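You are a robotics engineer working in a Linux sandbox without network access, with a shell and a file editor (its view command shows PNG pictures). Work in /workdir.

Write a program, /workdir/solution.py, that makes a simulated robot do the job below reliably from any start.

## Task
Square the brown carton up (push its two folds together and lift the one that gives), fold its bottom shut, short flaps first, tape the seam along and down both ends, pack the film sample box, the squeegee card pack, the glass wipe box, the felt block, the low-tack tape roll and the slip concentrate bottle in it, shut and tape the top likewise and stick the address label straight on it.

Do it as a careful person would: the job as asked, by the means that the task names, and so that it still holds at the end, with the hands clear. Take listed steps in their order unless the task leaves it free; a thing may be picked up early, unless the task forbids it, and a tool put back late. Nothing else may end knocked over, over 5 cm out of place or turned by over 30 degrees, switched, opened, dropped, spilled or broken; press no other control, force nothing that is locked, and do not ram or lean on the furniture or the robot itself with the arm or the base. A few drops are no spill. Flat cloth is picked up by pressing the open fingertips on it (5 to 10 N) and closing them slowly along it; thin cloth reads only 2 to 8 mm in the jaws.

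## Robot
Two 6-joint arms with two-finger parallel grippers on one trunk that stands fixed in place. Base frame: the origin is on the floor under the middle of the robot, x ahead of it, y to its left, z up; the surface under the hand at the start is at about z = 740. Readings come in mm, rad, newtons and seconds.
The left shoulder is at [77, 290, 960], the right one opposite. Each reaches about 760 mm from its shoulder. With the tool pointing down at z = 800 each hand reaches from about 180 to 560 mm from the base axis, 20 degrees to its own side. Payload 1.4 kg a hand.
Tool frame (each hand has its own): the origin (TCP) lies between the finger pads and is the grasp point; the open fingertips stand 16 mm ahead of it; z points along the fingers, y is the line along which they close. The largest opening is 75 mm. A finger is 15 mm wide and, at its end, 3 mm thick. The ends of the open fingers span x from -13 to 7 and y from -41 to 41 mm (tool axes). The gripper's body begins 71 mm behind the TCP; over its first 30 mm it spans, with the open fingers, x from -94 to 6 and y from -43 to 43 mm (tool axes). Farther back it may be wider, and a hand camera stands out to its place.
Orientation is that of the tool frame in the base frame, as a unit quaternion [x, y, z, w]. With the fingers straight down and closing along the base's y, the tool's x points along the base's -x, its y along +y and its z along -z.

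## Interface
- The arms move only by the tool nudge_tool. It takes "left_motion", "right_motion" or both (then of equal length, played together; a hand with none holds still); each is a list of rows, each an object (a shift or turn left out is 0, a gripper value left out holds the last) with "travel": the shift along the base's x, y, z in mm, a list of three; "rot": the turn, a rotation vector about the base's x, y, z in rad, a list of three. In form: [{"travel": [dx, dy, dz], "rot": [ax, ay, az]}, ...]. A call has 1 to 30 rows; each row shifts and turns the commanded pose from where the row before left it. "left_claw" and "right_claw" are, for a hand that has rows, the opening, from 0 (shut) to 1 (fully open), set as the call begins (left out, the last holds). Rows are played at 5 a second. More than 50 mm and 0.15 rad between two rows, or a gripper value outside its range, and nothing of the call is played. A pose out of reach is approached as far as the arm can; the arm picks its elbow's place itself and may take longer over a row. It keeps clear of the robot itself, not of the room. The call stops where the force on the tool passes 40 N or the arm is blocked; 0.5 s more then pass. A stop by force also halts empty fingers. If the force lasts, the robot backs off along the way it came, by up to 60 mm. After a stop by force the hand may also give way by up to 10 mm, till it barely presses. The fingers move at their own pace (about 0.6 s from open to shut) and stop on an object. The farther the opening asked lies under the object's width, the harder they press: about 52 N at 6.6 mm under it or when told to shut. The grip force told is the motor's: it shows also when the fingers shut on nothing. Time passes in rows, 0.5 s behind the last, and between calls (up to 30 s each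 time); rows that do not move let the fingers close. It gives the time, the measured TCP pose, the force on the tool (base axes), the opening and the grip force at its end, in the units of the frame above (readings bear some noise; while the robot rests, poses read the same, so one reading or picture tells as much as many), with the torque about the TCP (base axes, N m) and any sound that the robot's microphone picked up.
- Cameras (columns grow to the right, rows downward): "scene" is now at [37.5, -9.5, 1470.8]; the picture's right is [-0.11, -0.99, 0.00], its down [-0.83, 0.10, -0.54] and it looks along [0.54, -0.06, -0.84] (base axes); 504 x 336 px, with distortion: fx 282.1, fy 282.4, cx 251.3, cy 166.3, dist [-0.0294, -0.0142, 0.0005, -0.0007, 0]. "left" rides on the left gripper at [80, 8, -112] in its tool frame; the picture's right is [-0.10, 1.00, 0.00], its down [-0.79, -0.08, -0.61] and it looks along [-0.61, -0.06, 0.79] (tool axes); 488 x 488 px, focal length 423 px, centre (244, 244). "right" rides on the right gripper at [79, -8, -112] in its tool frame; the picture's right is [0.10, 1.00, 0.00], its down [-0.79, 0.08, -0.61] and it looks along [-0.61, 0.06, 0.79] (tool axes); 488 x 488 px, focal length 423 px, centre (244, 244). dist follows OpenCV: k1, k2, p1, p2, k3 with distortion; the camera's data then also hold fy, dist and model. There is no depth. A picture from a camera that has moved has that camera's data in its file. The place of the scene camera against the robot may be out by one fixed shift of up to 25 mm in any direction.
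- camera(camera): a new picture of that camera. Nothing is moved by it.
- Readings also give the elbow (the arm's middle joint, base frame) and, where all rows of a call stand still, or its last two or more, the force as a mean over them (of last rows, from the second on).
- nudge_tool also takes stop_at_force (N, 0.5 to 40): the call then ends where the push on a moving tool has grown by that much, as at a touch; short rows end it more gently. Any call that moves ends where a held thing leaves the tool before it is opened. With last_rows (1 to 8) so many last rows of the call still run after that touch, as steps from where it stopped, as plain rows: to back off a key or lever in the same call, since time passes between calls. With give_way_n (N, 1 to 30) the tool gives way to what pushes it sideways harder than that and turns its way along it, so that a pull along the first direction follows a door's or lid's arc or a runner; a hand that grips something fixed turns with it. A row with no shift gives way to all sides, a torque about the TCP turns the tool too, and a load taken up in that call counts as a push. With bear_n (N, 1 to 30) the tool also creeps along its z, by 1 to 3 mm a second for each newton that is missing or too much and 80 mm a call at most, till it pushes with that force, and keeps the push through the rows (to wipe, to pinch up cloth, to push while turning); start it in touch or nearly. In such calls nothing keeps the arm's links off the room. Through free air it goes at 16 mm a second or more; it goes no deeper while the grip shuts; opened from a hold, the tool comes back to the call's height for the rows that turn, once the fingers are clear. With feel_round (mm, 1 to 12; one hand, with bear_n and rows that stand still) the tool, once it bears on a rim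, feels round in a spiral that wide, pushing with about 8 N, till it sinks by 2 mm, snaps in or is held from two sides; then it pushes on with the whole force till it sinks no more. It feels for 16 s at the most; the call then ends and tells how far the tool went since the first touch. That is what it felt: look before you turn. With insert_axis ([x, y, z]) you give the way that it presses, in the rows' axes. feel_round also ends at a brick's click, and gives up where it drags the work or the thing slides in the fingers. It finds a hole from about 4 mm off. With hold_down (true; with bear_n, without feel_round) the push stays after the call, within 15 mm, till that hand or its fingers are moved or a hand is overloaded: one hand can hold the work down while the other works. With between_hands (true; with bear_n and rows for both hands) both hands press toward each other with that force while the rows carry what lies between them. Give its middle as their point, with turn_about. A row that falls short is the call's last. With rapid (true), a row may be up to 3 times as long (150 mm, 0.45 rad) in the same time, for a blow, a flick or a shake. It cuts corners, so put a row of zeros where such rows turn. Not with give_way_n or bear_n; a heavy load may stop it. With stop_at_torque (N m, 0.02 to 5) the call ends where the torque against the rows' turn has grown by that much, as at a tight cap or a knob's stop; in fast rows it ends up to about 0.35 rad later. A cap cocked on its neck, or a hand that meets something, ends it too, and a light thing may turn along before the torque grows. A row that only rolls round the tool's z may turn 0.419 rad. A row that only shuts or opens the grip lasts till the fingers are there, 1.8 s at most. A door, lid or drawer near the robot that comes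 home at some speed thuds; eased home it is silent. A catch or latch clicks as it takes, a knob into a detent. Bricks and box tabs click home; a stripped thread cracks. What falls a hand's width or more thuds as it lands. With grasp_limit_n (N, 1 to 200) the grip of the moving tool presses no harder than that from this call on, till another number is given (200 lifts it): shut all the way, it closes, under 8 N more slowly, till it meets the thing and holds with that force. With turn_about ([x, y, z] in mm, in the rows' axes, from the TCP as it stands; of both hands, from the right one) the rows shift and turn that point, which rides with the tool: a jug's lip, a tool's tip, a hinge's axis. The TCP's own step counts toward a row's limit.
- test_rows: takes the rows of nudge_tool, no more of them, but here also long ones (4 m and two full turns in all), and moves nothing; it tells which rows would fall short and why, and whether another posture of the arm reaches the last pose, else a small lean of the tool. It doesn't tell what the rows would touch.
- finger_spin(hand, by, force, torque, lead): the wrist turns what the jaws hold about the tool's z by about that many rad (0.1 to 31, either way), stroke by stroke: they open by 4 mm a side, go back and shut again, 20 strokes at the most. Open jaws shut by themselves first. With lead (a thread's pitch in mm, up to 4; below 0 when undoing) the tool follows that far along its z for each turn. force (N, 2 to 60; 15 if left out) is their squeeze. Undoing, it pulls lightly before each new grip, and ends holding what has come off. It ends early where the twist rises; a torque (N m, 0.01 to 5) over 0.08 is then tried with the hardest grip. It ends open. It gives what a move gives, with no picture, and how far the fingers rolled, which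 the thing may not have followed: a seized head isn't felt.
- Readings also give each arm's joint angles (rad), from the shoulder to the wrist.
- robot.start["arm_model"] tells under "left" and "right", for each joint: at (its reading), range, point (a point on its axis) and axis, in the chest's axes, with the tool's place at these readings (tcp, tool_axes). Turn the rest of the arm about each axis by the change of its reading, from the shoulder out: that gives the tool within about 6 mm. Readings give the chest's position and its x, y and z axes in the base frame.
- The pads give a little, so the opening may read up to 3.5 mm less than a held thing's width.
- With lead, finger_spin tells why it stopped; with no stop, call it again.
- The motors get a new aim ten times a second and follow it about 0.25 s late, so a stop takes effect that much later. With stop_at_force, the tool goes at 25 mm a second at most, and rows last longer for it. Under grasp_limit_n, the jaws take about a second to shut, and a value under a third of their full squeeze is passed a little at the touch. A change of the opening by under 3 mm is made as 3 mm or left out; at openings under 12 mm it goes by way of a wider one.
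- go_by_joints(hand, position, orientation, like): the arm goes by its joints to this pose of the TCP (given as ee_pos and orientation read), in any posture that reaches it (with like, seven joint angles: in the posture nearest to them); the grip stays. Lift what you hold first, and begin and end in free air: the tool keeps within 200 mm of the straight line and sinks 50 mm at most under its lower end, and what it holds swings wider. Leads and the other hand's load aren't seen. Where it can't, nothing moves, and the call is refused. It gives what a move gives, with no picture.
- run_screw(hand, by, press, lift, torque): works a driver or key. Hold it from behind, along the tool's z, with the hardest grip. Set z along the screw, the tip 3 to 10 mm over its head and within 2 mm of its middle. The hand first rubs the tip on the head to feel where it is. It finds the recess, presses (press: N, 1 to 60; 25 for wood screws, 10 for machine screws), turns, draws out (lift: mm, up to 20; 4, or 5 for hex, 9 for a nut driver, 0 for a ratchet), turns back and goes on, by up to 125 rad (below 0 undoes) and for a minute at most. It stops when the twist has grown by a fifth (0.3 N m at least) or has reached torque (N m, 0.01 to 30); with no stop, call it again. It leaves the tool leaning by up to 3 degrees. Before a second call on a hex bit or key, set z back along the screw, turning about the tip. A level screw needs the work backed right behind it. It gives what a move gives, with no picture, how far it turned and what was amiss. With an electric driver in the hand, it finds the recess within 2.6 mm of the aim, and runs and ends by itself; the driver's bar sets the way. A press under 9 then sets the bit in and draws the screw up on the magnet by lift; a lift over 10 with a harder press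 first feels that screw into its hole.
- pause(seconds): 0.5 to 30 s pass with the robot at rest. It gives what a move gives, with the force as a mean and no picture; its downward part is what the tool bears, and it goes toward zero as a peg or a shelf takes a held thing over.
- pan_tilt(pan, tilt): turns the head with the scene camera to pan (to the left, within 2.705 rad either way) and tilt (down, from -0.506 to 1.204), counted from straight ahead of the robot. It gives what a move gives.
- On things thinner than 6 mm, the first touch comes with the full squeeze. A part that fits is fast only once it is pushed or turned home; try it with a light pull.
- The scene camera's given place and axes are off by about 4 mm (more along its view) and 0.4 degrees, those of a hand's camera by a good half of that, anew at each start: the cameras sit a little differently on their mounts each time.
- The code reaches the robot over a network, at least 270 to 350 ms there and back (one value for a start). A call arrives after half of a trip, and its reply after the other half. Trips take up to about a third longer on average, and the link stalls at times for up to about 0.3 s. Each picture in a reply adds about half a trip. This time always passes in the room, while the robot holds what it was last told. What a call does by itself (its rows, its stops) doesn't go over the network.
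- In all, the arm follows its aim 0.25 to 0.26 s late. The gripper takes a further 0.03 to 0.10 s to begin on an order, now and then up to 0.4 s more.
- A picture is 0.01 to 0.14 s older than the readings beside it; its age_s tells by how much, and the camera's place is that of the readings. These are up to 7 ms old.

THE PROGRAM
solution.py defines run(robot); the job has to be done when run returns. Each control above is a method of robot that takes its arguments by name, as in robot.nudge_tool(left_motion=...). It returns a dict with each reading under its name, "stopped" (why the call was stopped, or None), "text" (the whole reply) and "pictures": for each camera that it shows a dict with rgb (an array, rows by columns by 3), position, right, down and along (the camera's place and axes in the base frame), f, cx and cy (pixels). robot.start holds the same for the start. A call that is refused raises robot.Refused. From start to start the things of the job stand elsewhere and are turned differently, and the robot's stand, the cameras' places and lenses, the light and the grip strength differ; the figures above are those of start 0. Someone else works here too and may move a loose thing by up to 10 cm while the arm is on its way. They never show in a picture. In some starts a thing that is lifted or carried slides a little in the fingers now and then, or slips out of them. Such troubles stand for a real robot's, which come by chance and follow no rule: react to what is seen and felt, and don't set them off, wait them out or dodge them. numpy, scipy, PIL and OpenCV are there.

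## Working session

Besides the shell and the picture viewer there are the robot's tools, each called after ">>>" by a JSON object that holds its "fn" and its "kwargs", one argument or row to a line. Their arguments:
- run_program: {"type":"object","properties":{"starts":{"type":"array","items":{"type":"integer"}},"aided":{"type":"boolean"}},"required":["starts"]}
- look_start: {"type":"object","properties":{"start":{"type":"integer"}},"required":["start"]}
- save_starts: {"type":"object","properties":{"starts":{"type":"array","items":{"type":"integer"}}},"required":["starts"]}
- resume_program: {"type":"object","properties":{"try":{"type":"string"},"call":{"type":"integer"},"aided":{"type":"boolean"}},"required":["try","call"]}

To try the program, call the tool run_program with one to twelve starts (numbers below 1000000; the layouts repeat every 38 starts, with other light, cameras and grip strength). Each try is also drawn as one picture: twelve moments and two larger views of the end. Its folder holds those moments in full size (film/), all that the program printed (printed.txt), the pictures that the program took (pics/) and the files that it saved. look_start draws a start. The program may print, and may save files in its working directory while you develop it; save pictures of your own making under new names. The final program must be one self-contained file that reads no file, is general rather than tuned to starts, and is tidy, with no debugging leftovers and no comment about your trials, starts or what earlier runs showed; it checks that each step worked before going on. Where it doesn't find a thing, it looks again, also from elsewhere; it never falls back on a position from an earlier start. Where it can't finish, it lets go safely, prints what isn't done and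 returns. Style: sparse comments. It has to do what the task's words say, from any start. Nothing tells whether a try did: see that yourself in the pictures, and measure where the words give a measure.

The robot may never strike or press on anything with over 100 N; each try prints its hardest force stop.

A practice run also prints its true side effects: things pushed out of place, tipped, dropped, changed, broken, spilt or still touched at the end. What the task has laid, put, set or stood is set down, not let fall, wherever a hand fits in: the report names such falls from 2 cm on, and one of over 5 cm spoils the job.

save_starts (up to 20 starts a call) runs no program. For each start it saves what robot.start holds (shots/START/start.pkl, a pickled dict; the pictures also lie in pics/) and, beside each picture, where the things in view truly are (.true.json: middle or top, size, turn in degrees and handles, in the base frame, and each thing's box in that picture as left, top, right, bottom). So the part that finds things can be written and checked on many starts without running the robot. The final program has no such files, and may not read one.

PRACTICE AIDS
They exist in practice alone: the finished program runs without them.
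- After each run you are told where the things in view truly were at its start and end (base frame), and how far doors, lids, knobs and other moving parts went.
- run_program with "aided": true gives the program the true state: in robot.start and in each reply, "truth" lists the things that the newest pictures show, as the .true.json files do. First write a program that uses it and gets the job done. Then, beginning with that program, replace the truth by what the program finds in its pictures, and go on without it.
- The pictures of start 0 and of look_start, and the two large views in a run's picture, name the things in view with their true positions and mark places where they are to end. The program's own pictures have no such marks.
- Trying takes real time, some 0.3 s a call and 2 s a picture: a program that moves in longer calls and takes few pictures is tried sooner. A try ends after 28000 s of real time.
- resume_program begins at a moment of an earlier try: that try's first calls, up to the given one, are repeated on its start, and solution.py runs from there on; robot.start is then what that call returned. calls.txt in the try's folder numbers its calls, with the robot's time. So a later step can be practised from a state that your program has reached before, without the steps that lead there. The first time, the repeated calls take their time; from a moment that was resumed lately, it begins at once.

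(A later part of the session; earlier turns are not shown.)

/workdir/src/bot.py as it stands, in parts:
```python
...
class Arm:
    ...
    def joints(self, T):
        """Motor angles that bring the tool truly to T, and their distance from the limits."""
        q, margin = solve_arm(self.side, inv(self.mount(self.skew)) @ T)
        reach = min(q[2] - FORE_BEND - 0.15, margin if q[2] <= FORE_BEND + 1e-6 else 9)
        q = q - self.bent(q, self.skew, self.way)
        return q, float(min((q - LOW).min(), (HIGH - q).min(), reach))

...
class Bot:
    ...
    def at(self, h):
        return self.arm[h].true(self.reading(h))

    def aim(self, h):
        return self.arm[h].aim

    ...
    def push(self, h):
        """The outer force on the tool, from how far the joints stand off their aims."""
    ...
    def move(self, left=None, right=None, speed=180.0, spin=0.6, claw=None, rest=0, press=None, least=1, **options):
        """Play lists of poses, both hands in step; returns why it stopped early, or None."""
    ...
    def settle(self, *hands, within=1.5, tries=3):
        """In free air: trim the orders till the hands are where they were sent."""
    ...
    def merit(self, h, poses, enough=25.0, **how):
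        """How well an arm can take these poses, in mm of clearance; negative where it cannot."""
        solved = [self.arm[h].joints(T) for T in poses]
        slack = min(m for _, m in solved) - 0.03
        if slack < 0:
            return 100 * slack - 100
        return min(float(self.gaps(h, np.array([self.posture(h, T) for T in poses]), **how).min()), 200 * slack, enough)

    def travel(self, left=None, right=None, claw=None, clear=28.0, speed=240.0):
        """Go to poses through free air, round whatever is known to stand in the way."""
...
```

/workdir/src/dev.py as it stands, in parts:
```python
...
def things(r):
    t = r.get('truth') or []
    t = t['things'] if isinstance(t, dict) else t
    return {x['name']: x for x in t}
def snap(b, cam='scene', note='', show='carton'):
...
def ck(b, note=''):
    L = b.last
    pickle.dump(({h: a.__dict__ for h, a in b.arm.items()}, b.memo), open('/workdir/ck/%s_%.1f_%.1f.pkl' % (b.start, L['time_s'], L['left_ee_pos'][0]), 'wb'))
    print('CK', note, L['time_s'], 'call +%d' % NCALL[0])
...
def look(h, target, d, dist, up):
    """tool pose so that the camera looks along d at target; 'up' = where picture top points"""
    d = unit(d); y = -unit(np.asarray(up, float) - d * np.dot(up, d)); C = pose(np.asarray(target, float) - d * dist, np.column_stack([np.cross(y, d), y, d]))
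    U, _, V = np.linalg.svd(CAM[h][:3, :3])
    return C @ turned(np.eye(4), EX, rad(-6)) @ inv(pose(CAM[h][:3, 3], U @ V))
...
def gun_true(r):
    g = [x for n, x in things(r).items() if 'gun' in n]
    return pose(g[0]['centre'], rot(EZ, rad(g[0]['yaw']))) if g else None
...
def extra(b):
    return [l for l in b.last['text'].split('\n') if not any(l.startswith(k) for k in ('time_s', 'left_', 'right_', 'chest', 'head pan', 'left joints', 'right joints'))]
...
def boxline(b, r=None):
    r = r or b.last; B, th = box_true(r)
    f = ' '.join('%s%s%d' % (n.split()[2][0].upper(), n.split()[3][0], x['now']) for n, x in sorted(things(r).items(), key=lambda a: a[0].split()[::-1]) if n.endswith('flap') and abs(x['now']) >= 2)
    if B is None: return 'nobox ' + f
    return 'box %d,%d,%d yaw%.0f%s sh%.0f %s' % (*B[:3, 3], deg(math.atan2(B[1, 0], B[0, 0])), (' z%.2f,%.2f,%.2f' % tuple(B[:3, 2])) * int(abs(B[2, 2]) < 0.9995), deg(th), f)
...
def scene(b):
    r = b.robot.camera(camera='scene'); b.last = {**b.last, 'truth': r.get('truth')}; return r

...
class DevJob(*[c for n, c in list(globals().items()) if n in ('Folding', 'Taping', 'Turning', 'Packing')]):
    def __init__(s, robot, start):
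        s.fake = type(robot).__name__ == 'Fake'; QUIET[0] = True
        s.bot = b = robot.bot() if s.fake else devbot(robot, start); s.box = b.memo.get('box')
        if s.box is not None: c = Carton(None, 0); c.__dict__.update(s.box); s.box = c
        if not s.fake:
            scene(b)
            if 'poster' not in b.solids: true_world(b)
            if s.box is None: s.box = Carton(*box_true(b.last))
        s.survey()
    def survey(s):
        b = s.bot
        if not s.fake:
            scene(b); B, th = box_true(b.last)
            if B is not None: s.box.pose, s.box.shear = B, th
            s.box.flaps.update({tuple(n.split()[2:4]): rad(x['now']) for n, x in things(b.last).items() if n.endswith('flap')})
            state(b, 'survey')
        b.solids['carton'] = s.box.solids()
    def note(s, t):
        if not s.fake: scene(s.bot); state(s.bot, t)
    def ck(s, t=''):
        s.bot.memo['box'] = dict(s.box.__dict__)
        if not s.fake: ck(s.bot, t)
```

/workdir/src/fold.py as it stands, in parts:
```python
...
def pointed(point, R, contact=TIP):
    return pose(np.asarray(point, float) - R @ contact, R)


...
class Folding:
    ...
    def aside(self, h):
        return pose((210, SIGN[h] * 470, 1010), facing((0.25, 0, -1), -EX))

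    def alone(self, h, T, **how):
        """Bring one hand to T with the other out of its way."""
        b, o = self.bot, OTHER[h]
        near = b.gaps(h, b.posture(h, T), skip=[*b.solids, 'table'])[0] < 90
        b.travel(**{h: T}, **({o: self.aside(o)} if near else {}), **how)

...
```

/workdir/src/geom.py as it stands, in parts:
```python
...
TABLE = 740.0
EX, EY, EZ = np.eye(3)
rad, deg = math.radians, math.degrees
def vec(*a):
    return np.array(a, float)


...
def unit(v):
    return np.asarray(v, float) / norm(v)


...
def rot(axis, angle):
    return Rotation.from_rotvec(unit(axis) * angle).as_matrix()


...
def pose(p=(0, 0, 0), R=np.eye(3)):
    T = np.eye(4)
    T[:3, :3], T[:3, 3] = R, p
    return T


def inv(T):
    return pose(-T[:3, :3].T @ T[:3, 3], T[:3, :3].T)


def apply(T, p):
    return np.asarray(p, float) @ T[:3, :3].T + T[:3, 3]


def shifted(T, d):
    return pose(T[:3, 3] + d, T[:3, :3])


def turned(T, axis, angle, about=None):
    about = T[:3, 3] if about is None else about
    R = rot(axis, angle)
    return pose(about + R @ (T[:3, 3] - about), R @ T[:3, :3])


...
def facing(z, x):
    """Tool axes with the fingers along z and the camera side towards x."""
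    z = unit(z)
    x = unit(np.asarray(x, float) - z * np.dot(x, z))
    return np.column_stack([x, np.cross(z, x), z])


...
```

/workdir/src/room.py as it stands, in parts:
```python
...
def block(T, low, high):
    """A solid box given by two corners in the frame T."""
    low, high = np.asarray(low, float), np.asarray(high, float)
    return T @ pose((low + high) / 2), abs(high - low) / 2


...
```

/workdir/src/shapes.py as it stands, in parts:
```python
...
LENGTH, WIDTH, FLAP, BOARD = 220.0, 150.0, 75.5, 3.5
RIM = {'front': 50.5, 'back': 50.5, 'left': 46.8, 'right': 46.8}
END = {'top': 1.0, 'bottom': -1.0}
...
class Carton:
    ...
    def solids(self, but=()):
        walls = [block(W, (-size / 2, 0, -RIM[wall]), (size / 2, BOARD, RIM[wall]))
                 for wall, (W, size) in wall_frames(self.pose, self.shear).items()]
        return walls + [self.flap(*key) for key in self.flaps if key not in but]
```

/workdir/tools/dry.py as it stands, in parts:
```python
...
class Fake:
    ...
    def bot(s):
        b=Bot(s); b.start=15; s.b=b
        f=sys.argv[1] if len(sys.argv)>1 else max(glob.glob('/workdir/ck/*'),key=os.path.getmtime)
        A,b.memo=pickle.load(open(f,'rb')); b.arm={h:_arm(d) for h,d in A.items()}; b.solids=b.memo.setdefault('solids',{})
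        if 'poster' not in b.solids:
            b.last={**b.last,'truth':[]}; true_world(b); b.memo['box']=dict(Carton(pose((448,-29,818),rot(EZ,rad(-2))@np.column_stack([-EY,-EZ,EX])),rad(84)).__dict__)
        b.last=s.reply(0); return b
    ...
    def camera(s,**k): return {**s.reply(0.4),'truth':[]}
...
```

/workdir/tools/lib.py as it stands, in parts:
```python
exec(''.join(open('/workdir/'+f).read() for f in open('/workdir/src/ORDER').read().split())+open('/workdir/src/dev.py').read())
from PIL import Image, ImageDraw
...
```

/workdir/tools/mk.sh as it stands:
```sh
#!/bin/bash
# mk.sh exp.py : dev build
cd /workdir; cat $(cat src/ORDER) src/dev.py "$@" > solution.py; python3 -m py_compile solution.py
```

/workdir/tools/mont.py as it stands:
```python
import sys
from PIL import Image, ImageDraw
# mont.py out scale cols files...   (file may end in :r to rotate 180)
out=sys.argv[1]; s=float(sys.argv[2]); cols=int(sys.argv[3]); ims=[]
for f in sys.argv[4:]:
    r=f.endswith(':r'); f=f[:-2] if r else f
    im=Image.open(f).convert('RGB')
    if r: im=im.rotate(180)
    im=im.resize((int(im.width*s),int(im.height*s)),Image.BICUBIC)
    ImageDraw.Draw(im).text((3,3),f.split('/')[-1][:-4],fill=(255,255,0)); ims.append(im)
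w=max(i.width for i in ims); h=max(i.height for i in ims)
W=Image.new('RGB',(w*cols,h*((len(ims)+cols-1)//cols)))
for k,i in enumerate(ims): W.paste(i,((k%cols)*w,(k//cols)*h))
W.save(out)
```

View /workdir/v/a.png

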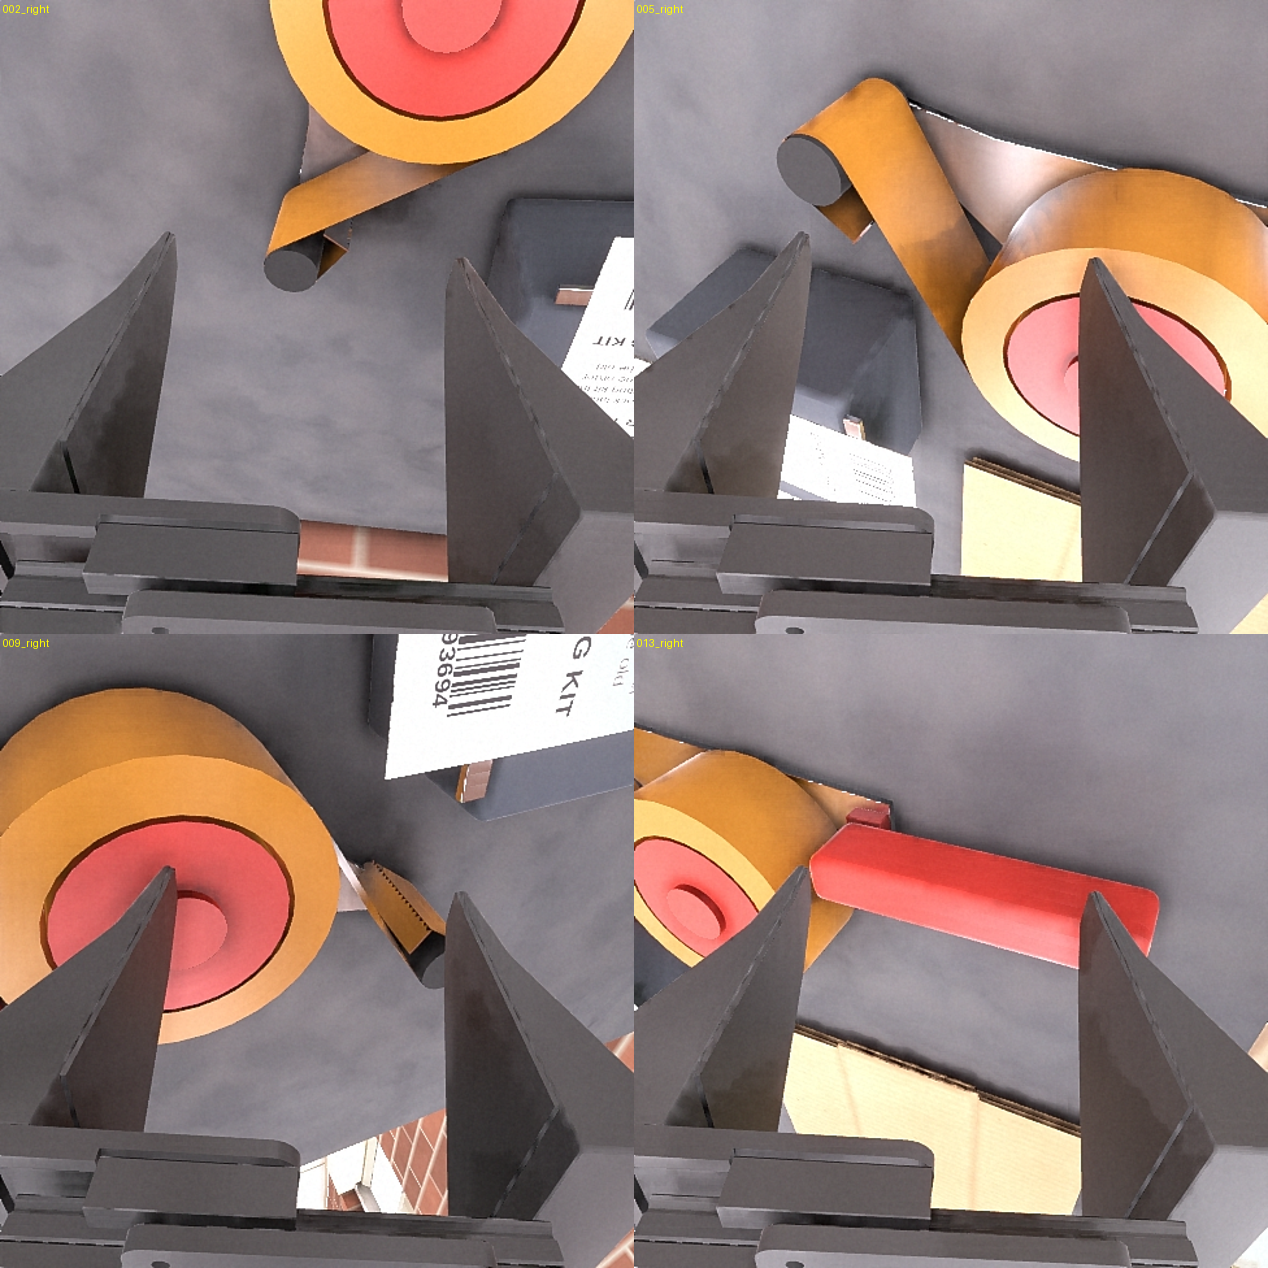

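```bash
cd /workdir; cat > src/tape.py <<'E'


# ---------------------------------------------------------------- taping

ROLL, ROLLER, ROLLER_RADIUS = vec(38, 9, 0), vec(142, -50, -1), 12.0
GUN_LEVEL = TABLE + 29
GUN_SOLIDS = [((-16, -45, -29), (92, 63, 29)), ((-153, -30, -15), (-16, -8, 15)), ((85, -63, -29), (154, -15, 25))]
GUN_BALLS = np.array([(38 + 30 * math.cos(a), 9 + 30 * math.sin(a), 0, 30) for a in np.arange(6) * math.pi / 3]
                     + [(x, -19, 0, 17) for x in (-140, -110, -80, -50, -25)]
                     + [(x, y, z, 15) for x, y in ((140, -48), (112, -42), (85, -40)) for z in (-14, 12)])
FIRST_GRIP = pose((-68, -19, -6), facing(-EZ, -EX))
WORK_GRIP = pose((-50, -19, -6), facing(-EZ, EX))


def gun_at(S, s, z, lean):
    """The gun with its roller's axis at (s, z) over the seam S and its handle leant forward by lean."""
    x, y = vec(-math.sin(lean), 0, -math.cos(lean)), vec(-math.cos(lean), 0, math.sin(lean))
    return S @ pointed((s, 0, z), np.column_stack([x, y, np.cross(x, y)]), ROLLER)


class Taping:
    def gun_lies(self, G):
        self.gun = G
        self.bot.solids['gun'] = [block(G, *corners) for corners in GUN_SOLIDS]

    def grip_gun(self, grip):
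        b, arm = self.bot, self.bot.arm['right']
        self.alone('right', shifted(self.gun @ grip, 60 * EZ), claw={'right': 60})
        b.settle('right')
        self.find_gun(grip)
        b.move(right=shifted(self.gun @ grip, 30 * EZ), speed=80)
        b.move(right=self.gun @ grip, speed=80)
        b.settle('right', within=2, tries=1)
        b.move(claw={'right': 0}, rest=3)
        arm.load = (4.3, apply(inv(grip), (20, 0, 0)))
        arm.holds = np.c_[apply(inv(grip), GUN_BALLS[:, :3]), GUN_BALLS[:, 3]]
        del b.solids['gun']
        b.move(right=shifted(self.gun @ grip, 45 * EZ), speed=60)

    def lay_gun(self, G, grip):
        b, arm = self.bot, self.bot.arm['right']
        b.move(right=shifted(G @ grip, 25 * EZ), speed=100)
        b.move(right=G @ grip, speed=40)
        arm.load, arm.holds = (0.0, np.zeros(3)), np.zeros((0, 4))
        b.move(right=G @ grip, rest=1)
        b.move(claw={'right': 60}, rest=2)
        b.move(right=shifted(G @ grip, 60 * EZ), speed=120)
        self.gun_lies(G)

    def turn_gun(self):
        self.grip_gun(FIRST_GRIP)
        self.lay_gun(shifted(turned(self.gun, EZ, rad(50), apply(self.gun, ROLL)), (-50, -30, 0)), FIRST_GRIP)

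    def seam(self, end):
        """Frame on the shut flaps: x along the seam from right to left, z up."""
        B = self.box.pose
        x = unit(B[:3, 0] * (1, 1, 0))
        x = x * np.sign(x @ (-0.4, 1, 0))
        return pose(apply(B, (0, 0, END[end] * (RIM['front'] + BOARD))), np.column_stack([x, np.cross(EZ, x), EZ]))
E
echo "src/geom.py src/cam.py src/room.py src/bot.py src/shapes.py src/fold.py src/tape.py" > src/ORDER
python3 - <<'E'
s=open('/workdir/src/dev.py').read()
s=s.replace("""        s.survey()
    def survey(s):""","""        s.survey()
        s.gun = b.memo.get('gun')
        if s.gun is None:
            b.solids.pop('red tape gun', None)
            s.gun_lies(pose((469, -396, 769), rot(EZ, rad(2))))
    def find_gun(s, grip):
        if not s.fake:
            s.gun_lies(gun_true(s.bot.robot.camera(camera='right'))); print('gun', s.gun[:3, 3], deg(math.atan2(s.gun[1, 0], s.gun[0, 0])))
    def survey(s):""")
s=s.replace("s.bot.memo['box'] = dict(s.box.__dict__)","s.bot.memo['box'] = dict(s.box.__dict__); s.bot.memo['gun'] = s.gun")
open('/workdir/src/dev.py','w').write(s)
E
cat > exp/h1.py <<'E'
def run(robot):
    j=DevJob(robot,15); b=j.bot
    print(list(b.solids))
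    j.turn_gun(); j.grip_gun(WORK_GRIP)
    S=j.seam('bottom'); print(S)
    b.travel(right=gun_at(S,-160,-30,rad(-25))@WORK_GRIP,speed=180)
    j.note('gun'); j.ck('gun')
    for lean in (30,40,50):
      for side in (1,-1):
        for s in (30,60,85):
            R=facing((-math.sin(rad(lean)),0,-math.cos(rad(lean))),side*EX)
            print(lean,side,s,b.merit('left',[S@pointed((s,0,z),R) for z in (80,50,0)],skip=['carton']))
    for s,z,l in ((-126,-45,-25),(-126,0,-25),(-114,12,-20),(-50,12,0),(0,12,0),(114,12,30),(126,0,50),(126,-50,50),(126,-50,70)):
        print(s,z,l,b.arm['right'].joints(gun_at(S,s,z,rad(l))@WORK_GRIP))
E
tools/mk.sh exp/h1.py; python3 tools/dry.py ck/15_327.1_416.1.pkl
```

```text
['film sample box', 'squeegee card pack', 'glass wipe box', 'felt block', 'low-tack tape roll', 'slip concentrate bottle', 'address label', 'poster', 'label feeder', 'carton', 'gun']
[[ -0.3  -1.    0.  367.5]
 [  1.   -0.3   0.  -11. ]
 [ -0.    0.    1.  920.2]
 [  0.    0.    0.    1. ]]
30 1 30 25.0
30 1 60 25.0
30 1 85 25.0
30 -1 30 -150.70109013107233
30 -1 60 -143.59165481899424
30 -1 85 -136.6706146452579
40 1 30 25.0
40 1 60 25.0
40 1 85 25.0
40 -1 30 -151.86681753544448
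40 -1 60 -143.9313610091659
40 -1 85 -136.0486433562012
50 1 30 25.0
50 1 60 25.0
50 1 85 25.0
50 -1 30 -156.1728500531203
50 -1 60 -147.57141704304863
50 -1 85 -138.75344780731712
-126 -45 -25 (array([ 0. , -0.3,  2.7, -0.8,  1.3,  0.4]), 0.35814446987316106)
-126 0 -25 (array([ 0. , -0.5,  2.6, -0.6,  1.3,  0.4]), 0.49968224965193997)
-114 12 -20 (array([ 0.2, -0.5,  2.5, -0.5,  1.5,  0.4]), 0.5627003959277297)
-50 12 0 (array([ 0.8, -0.4,  2.3, -0.4,  2.1,  0. ]), 0.7153051208372925)
0 12 0 (array([ 1. , -0.3,  2.3, -0.5,  2.3,  0. ]), 0.7889214612228943)
114 12 30 (array([ 1.4,  0.4,  1.6, -0.5,  2.7, -0.5]), 0.42213621594076445)
126 0 50 (array([ 1.5,  0.8,  1.2, -0.5,  2.8, -0.9]), 0.3489773615103009)
126 -50 50 (array([ 1.5,  0.8,  1.3, -0.6,  2.8, -0.9]), 0.3485467593341971)
126 -50 70 (array([ 1.5,  1.1,  1. , -0.6,  2.8, -1.2]), 0.31276592107052936)
dry: 18 calls, 36 s sim, 0.7 s cpu
```

```bash
cd /workdir; cat > exp/h1.py <<'E'
def run(robot):
    j=DevJob(robot,15); b=j.bot
    j.turn_gun(); j.grip_gun(WORK_GRIP)
    S=j.seam('bottom')
    b.travel(right=gun_at(S,-170,-30,rad(-25))@WORK_GRIP,speed=180)
    j.note('gun'); j.ck('gun')
    lean=rad(40); R=facing((-math.sin(lean),0,-math.cos(lean)),EX)
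    P=lambda z: S@pointed((55,0,z),R)
    b.travel(left=P(75),claw={'left':60}); b.settle('left')
    b.move(left=P(38),speed=60); j.note('touch')
    b.move(left=P(20),press={'left':-10*EZ},speed=40); j.note('half')
    b.move(left=P(8),press={'left':-14*EZ},claw={'left':26},speed=20); j.note('most')
    b.move(left=P(0),press={'left':-18*EZ},speed=20,rest=2); j.note('down')
    if not j.fake: snap(b,'left',show='xx'); print([(n,x) for n,x in things(scene(b)).items() if 'gun' in n])
    j.ck('held')
E
tools/mk.sh exp/h1.py; python3 tools/dry.py ck/15_327.1_416.1.pkl
```

```text
dry: 23 calls, 47 s sim, 0.7 s cpu
```

>>> {"fn": "resume_program", "kwargs": {
  "try": "runs/032_start15",
  "call": 153,
  "aided": true
}}

```text
start 15: the program ran to its end; ended at 391 s after 44 calls; force stops 0; side effects: kit carton back bottom is still touched; kit carton front bottom is still touched; kit gun is still touched; picture: runs/033_start15/film.png
truly, at the start (base frame, mm): brown carton middle [445.0, 35.0, 742.0], turned -90.0 degrees; film sample box middle [599.0, 401.0, 758.0], turned -113.0 degrees; brown carton inside top [400.0, 35.0, 818.0], turned -90.0 degrees; squeegee card pack middle [481.0, 327.0, 749.0], turned 11.0 degrees; glass wipe box middle [629.0, 127.0, 754.0], turned 49.0 degrees; felt block middle [365.0, 252.0, 752.0], turned 155.0 degrees; low-tack tape roll middle [314.0, 398.0, 749.0], turned 112.0 degrees; slip concentrate bottle middle [697.0, 279.0, 775.0], turned -142.0 degrees; brown carton left bottom flap middle [360.0, 70.0, 748.0], turned to 0.0 degrees (shut 90.0, open 0.0); brown carton back bottom flap middle [356.0, -115.0, 751.0], turned to 0.0 degrees (shut 90.0, open 0.0); brown carton front bottom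 flap middle [356.0, 35.0, 742.0], turned to 0.0 degrees (shut 90.0, open 0.0); brown carton left wall middle [445.0, 70.0, 748.0], turned to 2.0 degrees (shut 90.0, open 0.0); brown carton back wall middle [445.0, -115.0, 751.0], turned to 178.0 degrees (shut 90.0, open 0.0); brown carton left top flap middle [530.0, 70.0, 748.0], turned to 0.0 degrees (shut 90.0, open 0.0); brown carton front top flap middle [534.0, 35.0, 742.0], turned to 0.0 degrees (shut 90.0, open 0.0); brown carton back top flap middle [534.0, -115.0, 751.0], turned to 0.0 degrees (shut 90.0, open 0.0)
truly, at the end (base frame, mm): brown carton middle [295.0, -29.0, 866.0], turned -73.0 degrees; film sample box middle [599.0, 401.0, 758.0], turned -113.0 degrees; brown carton inside top [368.0, -6.0, 911.0], turned -73.0 degrees; glass wipe box middle [629.0, 127.0, 754.0], turned 49.0 degrees; felt block middle [365.0, 252.0, 752.0], turned 155.0 degrees; low-tack tape roll middle [314.0, 398.0, 749.0], turned 112.0 degrees; slip concentrate bottle middle [697.0, 279.0, 775.0], turned -142.0 degrees; address label middle [630.0, -285.0, 815.0], turned -90.0 degrees; brown carton left bottom flap middle [346.0, 62.0, 913.0], turned to 90.3 degrees (shut 90.0, open 0.0); red tape gun middle [446.0, -271.0, 1008.0], turned 104.0 degrees; brown carton left wall middle [336.0, 98.0, 866.0], turned to 88.3 degrees (shut 90.0, open 0.0); brown carton front bottom flap middle [331.0, -18.0, 917.0], turned to 90.3 degrees (shut 90.0, open 0.0); brown carton back bottom flap middle [406.0, 1.0, 917.0], turned to 90.3 degrees (shut 90.0, open 0.0); brown carton right bottom flap middle [392.0, -79.0, 913.0], turned to 90.2 degrees (shut 90.0, open 0.0); brown carton front top flap middle [295.0, -29.0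, 778.0], turned to -0.1 degrees (shut 90.0, open 0.0); brown carton right wall middle [402.0, -115.0, 866.0], turned to 88.3 degrees (shut 90.0, open 0.0)
truly, parts that move: brown carton left bottom flap turns from 90 (shut) to 0 (open) degrees: 0 at the start, 0 to 90.3 on the way, 90.3 at the end; brown carton back bottom flap turns from 90 (shut) to 0 (open) degrees: 0 at the start, -4.4 to 90.3 on the way, 90.3 at the end; brown carton front bottom flap turns from 90 (shut) to 0 (open) degrees: 0 at the start, -0.4 to 90.3 on the way, 90.3 at the end; brown carton left wall turns from 90 (shut) to 0 (open) degrees: 2 at the start, 2 to 89.1 on the way, 88.3 at the end; brown carton back wall turns from 90 (shut) to 0 (open) degrees: 178 at the start, 90.9 to 178 on the way, 91.4 at the end; brown carton left top flap turns from 90 (shut) to 0 (open) degrees: 0 at the start, 0 to 0 on the way, 0 at the end; brown carton front top flap turns from 90 (shut) to 0 (open) degrees: 0 at the start, -0.1 to 1.4 on the way, -0.1 at the end; brown carton back top flap turns from 90 (shut) to 0 (open) degrees: 0 at the start, -0.3 to 1.8 on the way, 1.8 at the end
survey 328s box 367,-10,866 yaw-73 sh89 Bb53 Fb52 Lb88 Rb88 | l e-1,0,-6 F0,0,-2 r e-5,4,-7 F0,0,-2 
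gun [ 469. -396.  769.] 2.0
gun [ 439. -446.  769.] 52.0
gun 375s box 367,-10,866 yaw-73 sh89 Fb52 Lb88 | l e0,0,-2 F1,0,-1 r e0,0,4 F-4,-1,1 
CK gun 374.6 call +30
touch 384s box 367,-10,866 yaw-73 sh89 Bb53 Fb52 Lb88 Rb88 | l e4,-2,3 F0,0,0 r e-1,1,3 F-3,-1,1 
half 386s box 366,-10,866 yaw-73 sh89 Bb82 Fb79 Lb89 | l e-2,3,-7 F0,-1,8 r e-1,1,3 F-3,-1,1 
most 388s box 367,-9,866 yaw-73 sh88 Bb90 Fb89 Lb90 Rb90 | l e-3,4,-2 F-1,1,15 r e-1,1,3 F-3,-1,1 
down 390s box 368,-8,866 yaw-73 sh88 Bb90 Fb90 Lb90 Rb90 | l e-4,5,0 F-1,2,20 r e-1,1,3 F-3,-1,1 
SNAP left  wall 51 
[('red tape gun', {'name': 'red tape gun', 'centre': [446.0, -271.0, 1008.0], 'size': [307.0, 125.0, 58.0], 'yaw': 104.0, 'tilt': 91, 'foot_top_z': [841.0, 1174.0], 'handles': [[451.0, -293.0, 1100.0]]})]
CK held 389.8 call +44
```

```bash
cd /workdir; cat > exp/h2.py <<'E'
def run(robot):
    j=DevJob(robot,15); b=j.bot; A=b.arm['right']
    S=j.seam('bottom'); X,Z=S[:3,0],EZ
    A.contact=apply(inv(WORK_GRIP),ROLLER)
    P=lambda s,z,l: gun_at(S,s,z,rad(l))@WORK_GRIP
    def rep(n,cam=None):
        if j.fake: return
        c=apply(inv(S)@b.at('right'),A.contact)
        for k in cam or (): snap(b,k,show='xx')
        scene(b); print(n,'roller',c,'F',b.push('right')@S[:3,:3],'L',b.push('left')@S[:3,:3],boxline(b),extra(b),[k for k in things(b.last) if 'tape' in k and 'roll' not in k and 'gun' not in k])
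    b.move(right=P(-140,-50,-25),speed=60); b.settle('right'); rep('near')
    b.move(right=P(-125.5,-50,-25),speed=20); rep('touch')
    b.move(press={'right':6*X},least=4,rest=3); rep('press')
    b.move(right=P(-125.5,-25,-25),speed=25); rep('up')
    b.move(right=P(-125.5,-2,-25),speed=25); rep('up2')
    for a in (30,60,90):
        b.move(right=P(-113.5-12*math.cos(rad(a)),12*math.sin(rad(a)),-25+a/9),press={'right':6*(X*math.cos(rad(a))-Z*math.sin(rad(a)))},speed=15)
    rep('corner',['left'])
    b.move(right=P(-70,12,-5),speed=30); rep('top',['left'])
    b.move(right=P(-20,12,0),speed=30); rep('top',['left'])
    j.ck('laid')
E
tools/mk.sh exp/h2.py; python3 tools/dry.py
```

```text
dry: 11 calls, 23 s sim, 0.2 s cpu
```

>>> {"fn": "resume_program", "kwargs": {
  "try": "runs/033_start15",
  "call": 197,
  "aided": true
}}

```text
start 15: the program ran to its end; ended at 420 s after 23 calls; force stops 0; side effects: kit carton back bottom is still touched; kit carton front bottom is still touched; kit gun is still touched; picture: runs/034_start15/film.png
truly, at the start (base frame, mm): brown carton middle [445.0, 35.0, 742.0], turned -90.0 degrees; film sample box middle [599.0, 401.0, 758.0], turned -113.0 degrees; brown carton inside top [400.0, 35.0, 818.0], turned -90.0 degrees; squeegee card pack middle [481.0, 327.0, 749.0], turned 11.0 degrees; glass wipe box middle [629.0, 127.0, 754.0], turned 49.0 degrees; felt block middle [365.0, 252.0, 752.0], turned 155.0 degrees; low-tack tape roll middle [314.0, 398.0, 749.0], turned 112.0 degrees; slip concentrate bottle middle [697.0, 279.0, 775.0], turned -142.0 degrees; brown carton left bottom flap middle [360.0, 70.0, 748.0], turned to 0.0 degrees (shut 90.0, open 0.0); brown carton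 back bottom flap middle [356.0, -115.0, 751.0], turned to 0.0 degrees (shut 90.0, open 0.0); brown carton front bottom flap middle [356.0, 35.0, 742.0], turned to 0.0 degrees (shut 90.0, open 0.0); brown carton left wall middle [445.0, 70.0, 748.0], turned to 2.0 degrees (shut 90.0, open 0.0); brown carton back wall middle [445.0, -115.0, 751.0], turned to 178.0 degrees (shut 90.0, open 0.0); brown carton left top flap middle [530.0, 70.0, 748.0], turned to 0.0 degrees (shut 90.0, open 0.0); brown carton front top flap middle [534.0, 35.0, 742.0], turned to 0.0 degrees (shut 90.0, open 0.0); brown carton back top flap middle [534.0, -115.0, 751.0], turned to 0.0 degrees (shut 90.0, open 0.0)
truly, at the end (base frame, mm): brown carton middle [296.0, -29.0, 866.0], turned -73.0 degrees; film sample box middle [599.0, 401.0, 758.0], turned -113.0 degrees; brown carton inside top [369.0, -6.0, 911.0], turned -73.0 degrees; glass wipe box middle [629.0, 127.0, 754.0], turned 49.0 degrees; felt block middle [365.0, 252.0, 752.0], turned 155.0 degrees; low-tack tape roll middle [314.0, 398.0, 749.0], turned 112.0 degrees; slip concentrate bottle middle [697.0, 279.0, 775.0], turned -142.0 degrees; address label middle [630.0, -285.0, 815.0], turned -90.0 degrees; brown carton left bottom flap middle [347.0, 62.0, 913.0], turned to 90.5 degrees (shut 90.0, open 0.0); red tape gun middle [387.0, -75.0, 1073.0], turned -96.0 degrees; brown carton left wall middle [337.0, 99.0, 866.0], turned to 88.3 degrees (shut 90.0, open 0.0); brown carton front bottom flap middle [333.0, -18.0, 917.0], turned to 90.3 degrees (shut 90.0, open 0.0); brown carton back bottom flap middle [408.0, 1.0, 917.0], turned to 90.4 degrees (shut 90.0, open 0.0); brown carton front top flap middle [295.0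, -29.0, 778.0], turned to -0.9 degrees (shut 90.0, open 0.0); brown carton right wall middle [403.0, -115.0, 866.0], turned to 88.3 degrees (shut 90.0, open 0.0)
truly, parts that move: brown carton left bottom flap turns from 90 (shut) to 0 (open) degrees: 0 at the start, 0 to 90.5 on the way, 90.5 at the end; brown carton back bottom flap turns from 90 (shut) to 0 (open) degrees: 0 at the start, 0 to 90.4 on the way, 90.4 at the end; brown carton front bottom flap turns from 90 (shut) to 0 (open) degrees: 0 at the start, 0 to 90.3 on the way, 90.3 at the end; brown carton left wall turns from 90 (shut) to 0 (open) degrees: 2 at the start, 2 to 88.7 on the way, 88.3 at the end; brown carton back wall turns from 90 (shut) to 0 (open) degrees: 178 at the start, 91.3 to 178 on the way, 91.7 at the end; brown carton left top flap turns from 90 (shut) to 0 (open) degrees: 0 at the start, 0 to 0 on the way, 0 at the end; brown carton front top flap turns from 90 (shut) to 0 (open) degrees: 0 at the start, -0.9 to 1.4 on the way, -0.9 at the end; brown carton back top flap turns from 90 (shut) to 0 (open) degrees: 0 at the start, 0 to 0 on the way, 0 at the end
survey 391s box 368,-8,866 yaw-73 sh88 Bb90 Fb90 Lb90 Rb90 | l e-4,5,0 F-1,2,20 r e-1,1,3 F-3,-1,1 
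near roller [-140.1   -0.5  -49.1] F [ 0.2 -0.8 -0.7] L [ 2.   0.6 19.8] box 368,-8,866 yaw-73 sh88 Bb90 Fb90 Lb90 Rb90 [] []
touch roller [-127.5   -2.3  -46. ] F [-0.9  1.1  0.9] L [ 2.   0.6 19.8] box 368,-8,866 yaw-73 sh88 Bb90 Fb90 Lb90 Rb90 [] []
   >> [398.7] heard: rip
press roller [-125.2   -3.1  -44.6] F [-5.6 -1.2 -0.5] L [ 2.   0.6 19.9] box 368,-8,866 yaw-73 sh88 Bb90 Fb90 Lb90 Rb90 ['heard: rip'] []
up roller [-124.4    1.8  -25.3] F [-5.3 -1.4 -1.5] L [ 2.1  0.6 20.1] box 368,-8,866 yaw-73 sh88 Bb90 Fb90 Lb90 Rb90 [] []
   >> [403.3] heard: rip
up2 roller [-81.9  18.   10.6] F [-0.2 -2.1 -1.3] L [ 1.9  0.6 19.8] box 369,-8,866 yaw-73 sh88 Bb90 Fb90 Lb90 Rb90 ['heard: rip'] []
SNAP left  wall 43 
corner roller [-106.6    8.3    8.2] F [0.2 1.5 6.5] L [ 1.7  0.5 19.5] box 369,-8,866 yaw-73 sh88 Bb90 Fb90 Lb90 Rb90 [] []
   >> [414.6] heard: rip
SNAP left  wall 47 
top roller [-76.2   1.3   9.2] F [-0.6 -0.8  5.1] L [ 1.7  0.5 19.6] box 369,-8,866 yaw-73 sh88 Bb90 Fb90 Lb90 Rb90 ['heard: rip'] []
   >> [418.8] heard: rip, rip
SNAP left  wall 50 
top roller [-25.6   2.2   9.2] F [-0.5 -0.4  5.6] L [ 1.7  0.5 19.6] box 369,-8,866 yaw-73 sh88 Bb90 Fb90 Lb90 ['heard: rip, rip'] []
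CK laid 418.8 call +23
```

```bash
cd /workdir; rm -f v/a.png; ls runs/034_start15/pics/*.png | tail -12; R=runs/034_start15; python3 tools/mont.py v/a.png 1.2 2 $(ls $R/pics/*left.png | tail -2) $(ls $R/pics/*scene.png | tail -1) $R/film/11*.png
```

```text
runs/034_start15/pics/242_scene.png
runs/034_start15/pics/244_scene.png
runs/034_start15/pics/246_scene.png
runs/034_start15/pics/248_scene.png
runs/034_start15/pics/250_scene.png
runs/034_start15/pics/252_scene.png
runs/034_start15/pics/256_left.png
runs/034_start15/pics/257_scene.png
runs/034_start15/pics/259_left.png
runs/034_start15/pics/260_scene.png
runs/034_start15/pics/262_left.png
runs/034_start15/pics/263_scene.png
```

View /workdir/v/a.png

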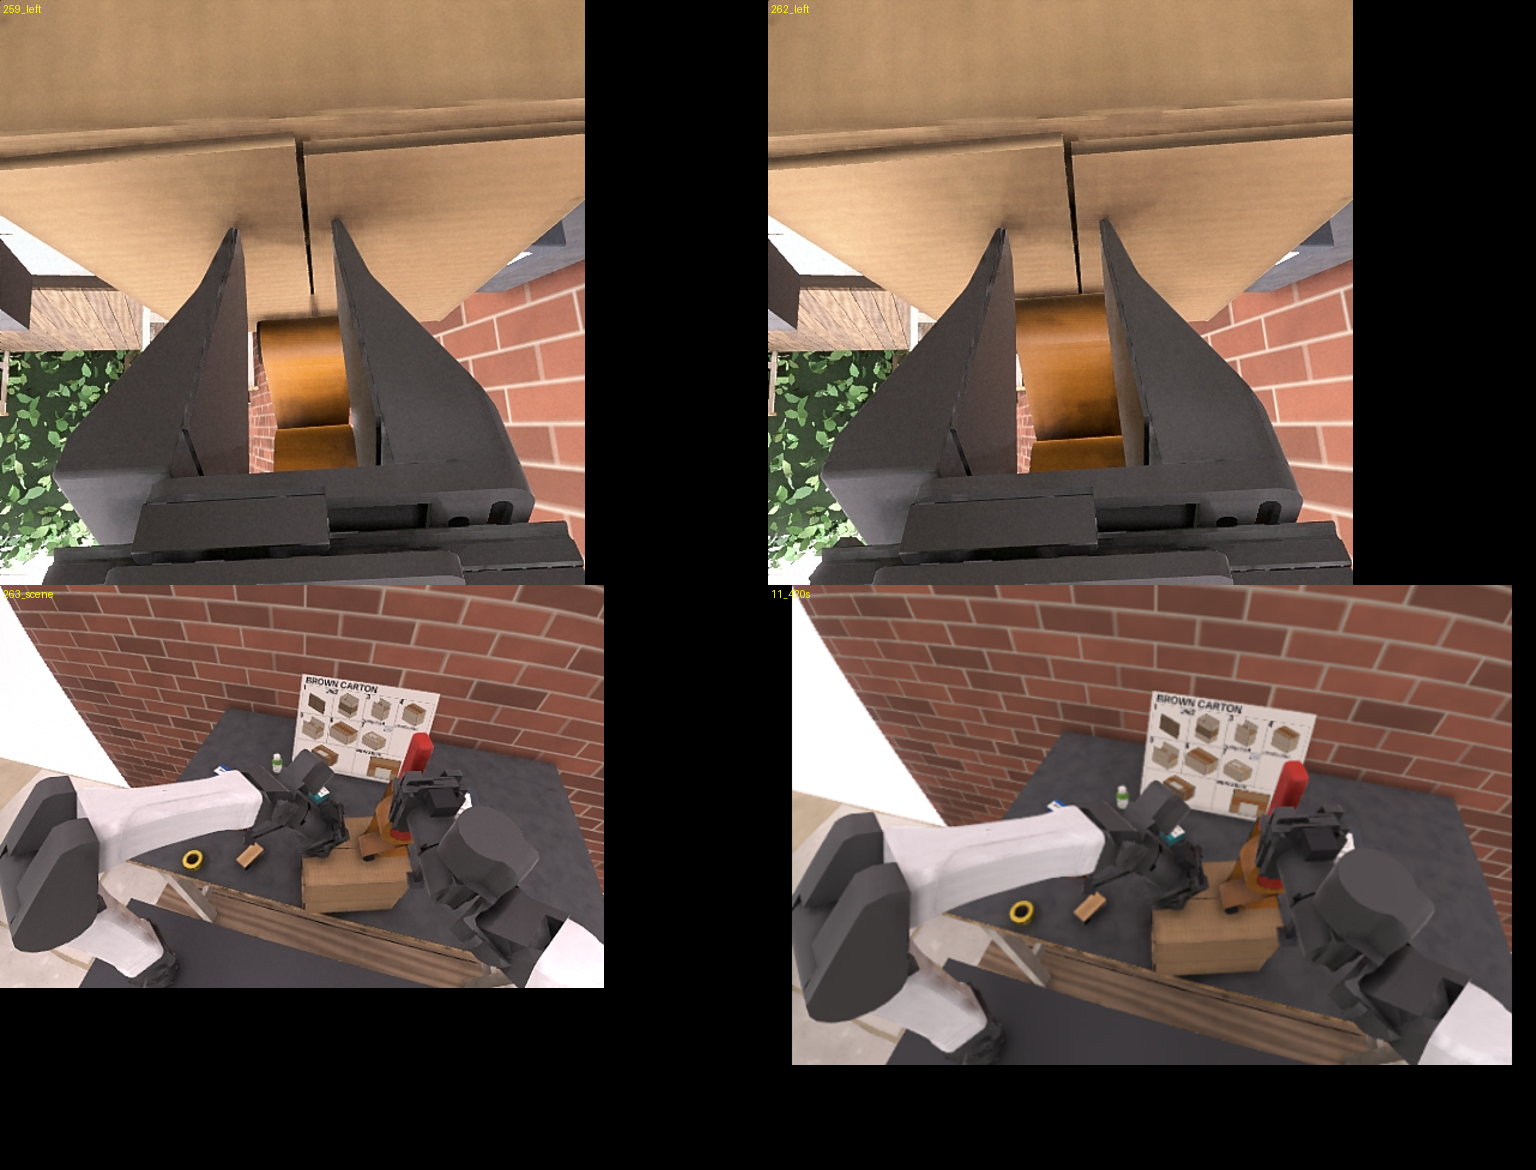

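```bash
cd /workdir
cat > exp/h3.py <<'E'
def run(robot):
    j=DevJob(robot,15); b=j.bot; A=b.arm['right']
    S=j.seam('bottom'); X,Z=S[:3,0],EZ
    P=lambda s,z,l: gun_at(S,s,z,rad(l))@WORK_GRIP
    def rep(n,cam=None):
        if j.fake: return
        c=apply(inv(S)@b.at('right'),A.contact)
        for k in cam or (): snap(b,k,show='xx')
        scene(b); print(n,'roller',c,'F',b.push('right')@S[:3,:3],boxline(b))
    b.move(right=P(10,12,0),speed=30); rep('mid')
    b.move(press={'left':np.zeros(3)},least=3)
    b.move(left=shifted(b.aim('left'),40*EZ+30*X),speed=60); rep('left off')
    b.move(press={'right':np.zeros(3)},least=3); rep('no press')
    b.move(press={'right':-6*EZ},least=3)
    b.travel(left=look('left',apply(S,(113,0,-20)),(0.45,-0.85,-0.25),330,EZ*-1+0.0),claw={'left':75}) if 0 else b.travel(left=j.aside('left'),claw={'left':75})
    j.ck('alone')
    b.move(right=P(60,12,20),speed=40); rep('top')
    b.move(right=P(100,12,40),speed=30,press={'right':-3*EZ}); rep('top')
    b.move(right=P(113.5,12,50),speed=20,press={'right':-1*EZ}); rep('edge')
    b.move(right=[P(113.5+12*math.sin(rad(a)),12*math.cos(rad(a)),50+a/9) for a in (30,60,90)],speed=15,press={'right':np.zeros(3)}); rep('corner')
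    b.move(right=P(125,-25,60),speed=25); rep('down')
    b.move(right=P(124,-50,60),speed=25); rep('down')
    j.ck('down')
    for l in (45,35,25):
        b.move(right=P(124,-50,l),spin=0.2); rep('lean %d'%l)
    b.move(right=P(150,-50,25),speed=25); rep('away')
    b.move(right=P(180,-20,25),speed=25); rep('away')
E
tools/mk.sh exp/h3.py; python3 tools/dry.py
```

```text
dry: 18 calls, 43 s sim, 0.4 s cpu
```

>>> {"fn": "resume_program", "kwargs": {
  "try": "runs/034_start15",
  "call": 220,
  "aided": true
}}

```text
start 15: the program ran to its end; ended at 466 s after 33 calls; force stops 0; side effects: kit gun is still touched; picture: runs/035_start15/film.png
truly, at the start (base frame, mm): brown carton middle [445.0, 35.0, 742.0], turned -90.0 degrees; film sample box middle [599.0, 401.0, 758.0], turned -113.0 degrees; brown carton inside top [400.0, 35.0, 818.0], turned -90.0 degrees; squeegee card pack middle [481.0, 327.0, 749.0], turned 11.0 degrees; glass wipe box middle [629.0, 127.0, 754.0], turned 49.0 degrees; felt block middle [365.0, 252.0, 752.0], turned 155.0 degrees; low-tack tape roll middle [314.0, 398.0, 749.0], turned 112.0 degrees; slip concentrate bottle middle [697.0, 279.0, 775.0], turned -142.0 degrees; brown carton left bottom flap middle [360.0, 70.0, 748.0], turned to 0.0 degrees (shut 90.0, open 0.0); brown carton back bottom flap middle [356.0, -115.0, 751.0], turned to 0.0 degrees (shut 90.0, open 0.0); brown carton front bottom flap middle [356.0, 35.0, 742.0], turned to 0.0 degrees (shut 90.0, open 0.0); brown carton left wall middle [445.0, 70.0, 748.0], turned to 2.0 degrees (shut 90.0, open 0.0); brown carton back wall middle [445.0, -115.0, 751.0], turned to 178.0 degrees (shut 90.0, open 0.0); brown carton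 left top flap middle [530.0, 70.0, 748.0], turned to 0.0 degrees (shut 90.0, open 0.0); brown carton front top flap middle [534.0, 35.0, 742.0], turned to 0.0 degrees (shut 90.0, open 0.0); brown carton back top flap middle [534.0, -115.0, 751.0], turned to 0.0 degrees (shut 90.0, open 0.0)
truly, at the end (base frame, mm): brown carton middle [295.0, -29.0, 866.0], turned -73.0 degrees; film sample box middle [599.0, 401.0, 758.0], turned -113.0 degrees; brown carton inside top [368.0, -7.0, 911.0], turned -73.0 degrees; glass wipe box middle [629.0, 127.0, 754.0], turned 49.0 degrees; felt block middle [365.0, 252.0, 752.0], turned 155.0 degrees; slip concentrate bottle middle [697.0, 279.0, 775.0], turned -142.0 degrees; address label middle [630.0, -285.0, 815.0], turned -90.0 degrees; red tape gun middle [308.0, 184.0, 1070.0], turned -69.0 degrees; brown carton left bottom flap middle [346.0, 61.0, 913.0], turned to 90.0 degrees (shut 90.0, open 0.0); brown carton left wall middle [336.0, 98.0, 866.0], turned to 88.3 degrees (shut 90.0, open 0.0); brown carton front bottom flap middle [331.0, -18.0, 917.0], turned to 90.3 degrees (shut 90.0, open 0.0); brown carton back bottom flap middle [406.0, 1.0, 917.0], turned to 90.3 degrees (shut 90.0, open 0.0); brown carton right bottom flap middle [392.0, -79.0, 913.0], turned to 90.0 degrees (shut 90.0, open 0.0); brown carton front top flap middle [295.0, -29.0, 778.0], turned to -0.1 degrees (shut 90.0, open 0.0); brown carton right wall middle [402.0, -116.0, 866.0], turned to 88.3 degrees (shut 90.0, open 0.0)
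truly, parts that move: brown carton left bottom flap turns from 90 (shut) to 0 (open) degrees: 0 at the start, 0 to 90.5 on the way, 90 at the end; brown carton back bottom flap turns from 90 (shut) to 0 (open) degrees: 0 at the start, 0 to 90.4 on the way, 90.3 at the end; brown carton front bottom flap turns from 90 (shut) to 0 (open) degrees: 0 at the start, 0 to 90.3 on the way, 90.3 at the end; brown carton left wall turns from 90 (shut) to 0 (open) degrees: 2 at the start, 2 to 88.3 on the way, 88.3 at the end; brown carton back wall turns from 90 (shut) to 0 (open) degrees: 178 at the start, 178 to 178 on the way, 178 at the end; brown carton left top flap turns from 90 (shut) to 0 (open) degrees: 0 at the start, 0 to 0 on the way, 0 at the end; brown carton front top flap turns from 90 (shut) to 0 (open) degrees: 0 at the start, -0.9 to 0 on the way, -0.1 at the end; brown carton back top flap turns from 90 (shut) to 0 (open) degrees: 0 at the start, 0 to 0 on the way, 0 at the end
survey 420s box 369,-8,866 yaw-73 sh88 Bb90 Fb90 Lb90 Rb90 | l e-3,5,0 F-1,2,20 r e0,-3,-2 F0,0,6 
   >> [422.5] heard: rip
mid roller [2.  1.3 9.7] F [-0.6 -0.9  5.3] box 369,-8,866 yaw-73 sh88 Bb90 Fb90 Lb90 Rb90
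left off roller [2.6 1.1 9.9] F [-0.7 -0.6  5.6] box 369,-8,866 yaw-73 sh88 Bb90 Fb90 Lb90 Rb90
no press roller [7.3 2.2 8.8] F [-0.3 -0.2 -0.2] box 368,-8,866 yaw-73 sh88 Bb90 Fb90 Lb90 Rb90
CK alone 433.5 call +11
   >> [437.4] heard: rip, rip
top roller [56.1  2.8 10.2] F [-0.2  0.4  5.5] box 368,-8,866 yaw-73 sh88 Bb90 Fb90 Lb90 Rb90
   >> [442.3] heard: rip
top roller [99.1  2.7 10.2] F [0.1 0.5 3.3] box 368,-8,866 yaw-73 sh88 Bb90 Fb90 Lb90 Rb90
edge roller [116.2   2.4   9.4] F [0.  0.4 0.2] box 368,-8,866 yaw-73 sh88 Bb90 Fb90 Lb90 Rb90
   >> [449.2] right hand out of reach, approached as far as the arm can: row 9 (row 9: the arm would meet the other arm; short by 3.0 mm and 0.017 rad)
corner roller [123.1   2.4  10.1] F [1.  0.2 3.4] box 368,-8,866 yaw-73 sh88 Bb90 Fb90 Lb90 Rb90
   >> [450.7] right hand out of reach, approached as far as the arm can: row 1 (row 1: the arm would meet the other arm; short by 15.0 mm and 0.017 rad)
down roller [124.2   2.7  10.5] F [1.  0.2 3.4] box 368,-8,866 yaw-73 sh88 Bb90 Fb90 Lb90 Rb90
   >> [452.7] right hand out of reach, approached as far as the arm can: row 3 (row 3: the arm would meet the other arm; short by 5.0 mm and 0.0 rad)
down roller [121.1   2.4  19.2] F [1.  0.2 3.3] box 368,-8,866 yaw-73 sh88 Bb90 Fb90 Lb90 Rb90
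CK down 452.7 call +23
lean 45 roller [125.   -1.1 -39.1] F [1.  0.8 4.2] box 368,-8,866 yaw-73 sh88 Bb90 Fb90 Lb90 Rb90
lean 35 roller [126.2  -2.7 -37. ] F [0.6 1.3 6. ] box 368,-8,866 yaw-73 sh88 Bb90 Fb90 Lb90 Rb90
lean 25 roller [128.5  -2.3 -37. ] F [0.1 2.  5.4] box 368,-8,866 yaw-73 sh88 Bb90 Fb90 Lb90 Rb90
away roller [154.8  -1.  -31.5] F [0.2 2.7 6.2] box 368,-8,866 yaw-73 sh88 Bb90 Fb90 Lb90 Rb90
   >> [465.3] heard: snap
away roller [185.   -2.6  -2.1] F [0.1 1.8 6.3] box 368,-8,866 yaw-73 sh88 Bb90 Fb90 Lb90 Rb90
```

```bash
cd /workdir; rm -f v/a.png; R=runs/035_start15; python3 - <<'E'
from PIL import Image
import glob
R='/workdir/runs/035_start15'
f=sorted(glob.glob(R+'/pics/*scene.png'))[-8:]
W=Image.new('RGB',(4*400,2*400))
for k,x in enumerate(f): W.paste(Image.open(x).crop((210,160,350,300)).resize((400,400),Image.BICUBIC),((k%4)*400,(k//4)*400))
W.save('/workdir/v/a.png')
E
```

```text
(no output)
```

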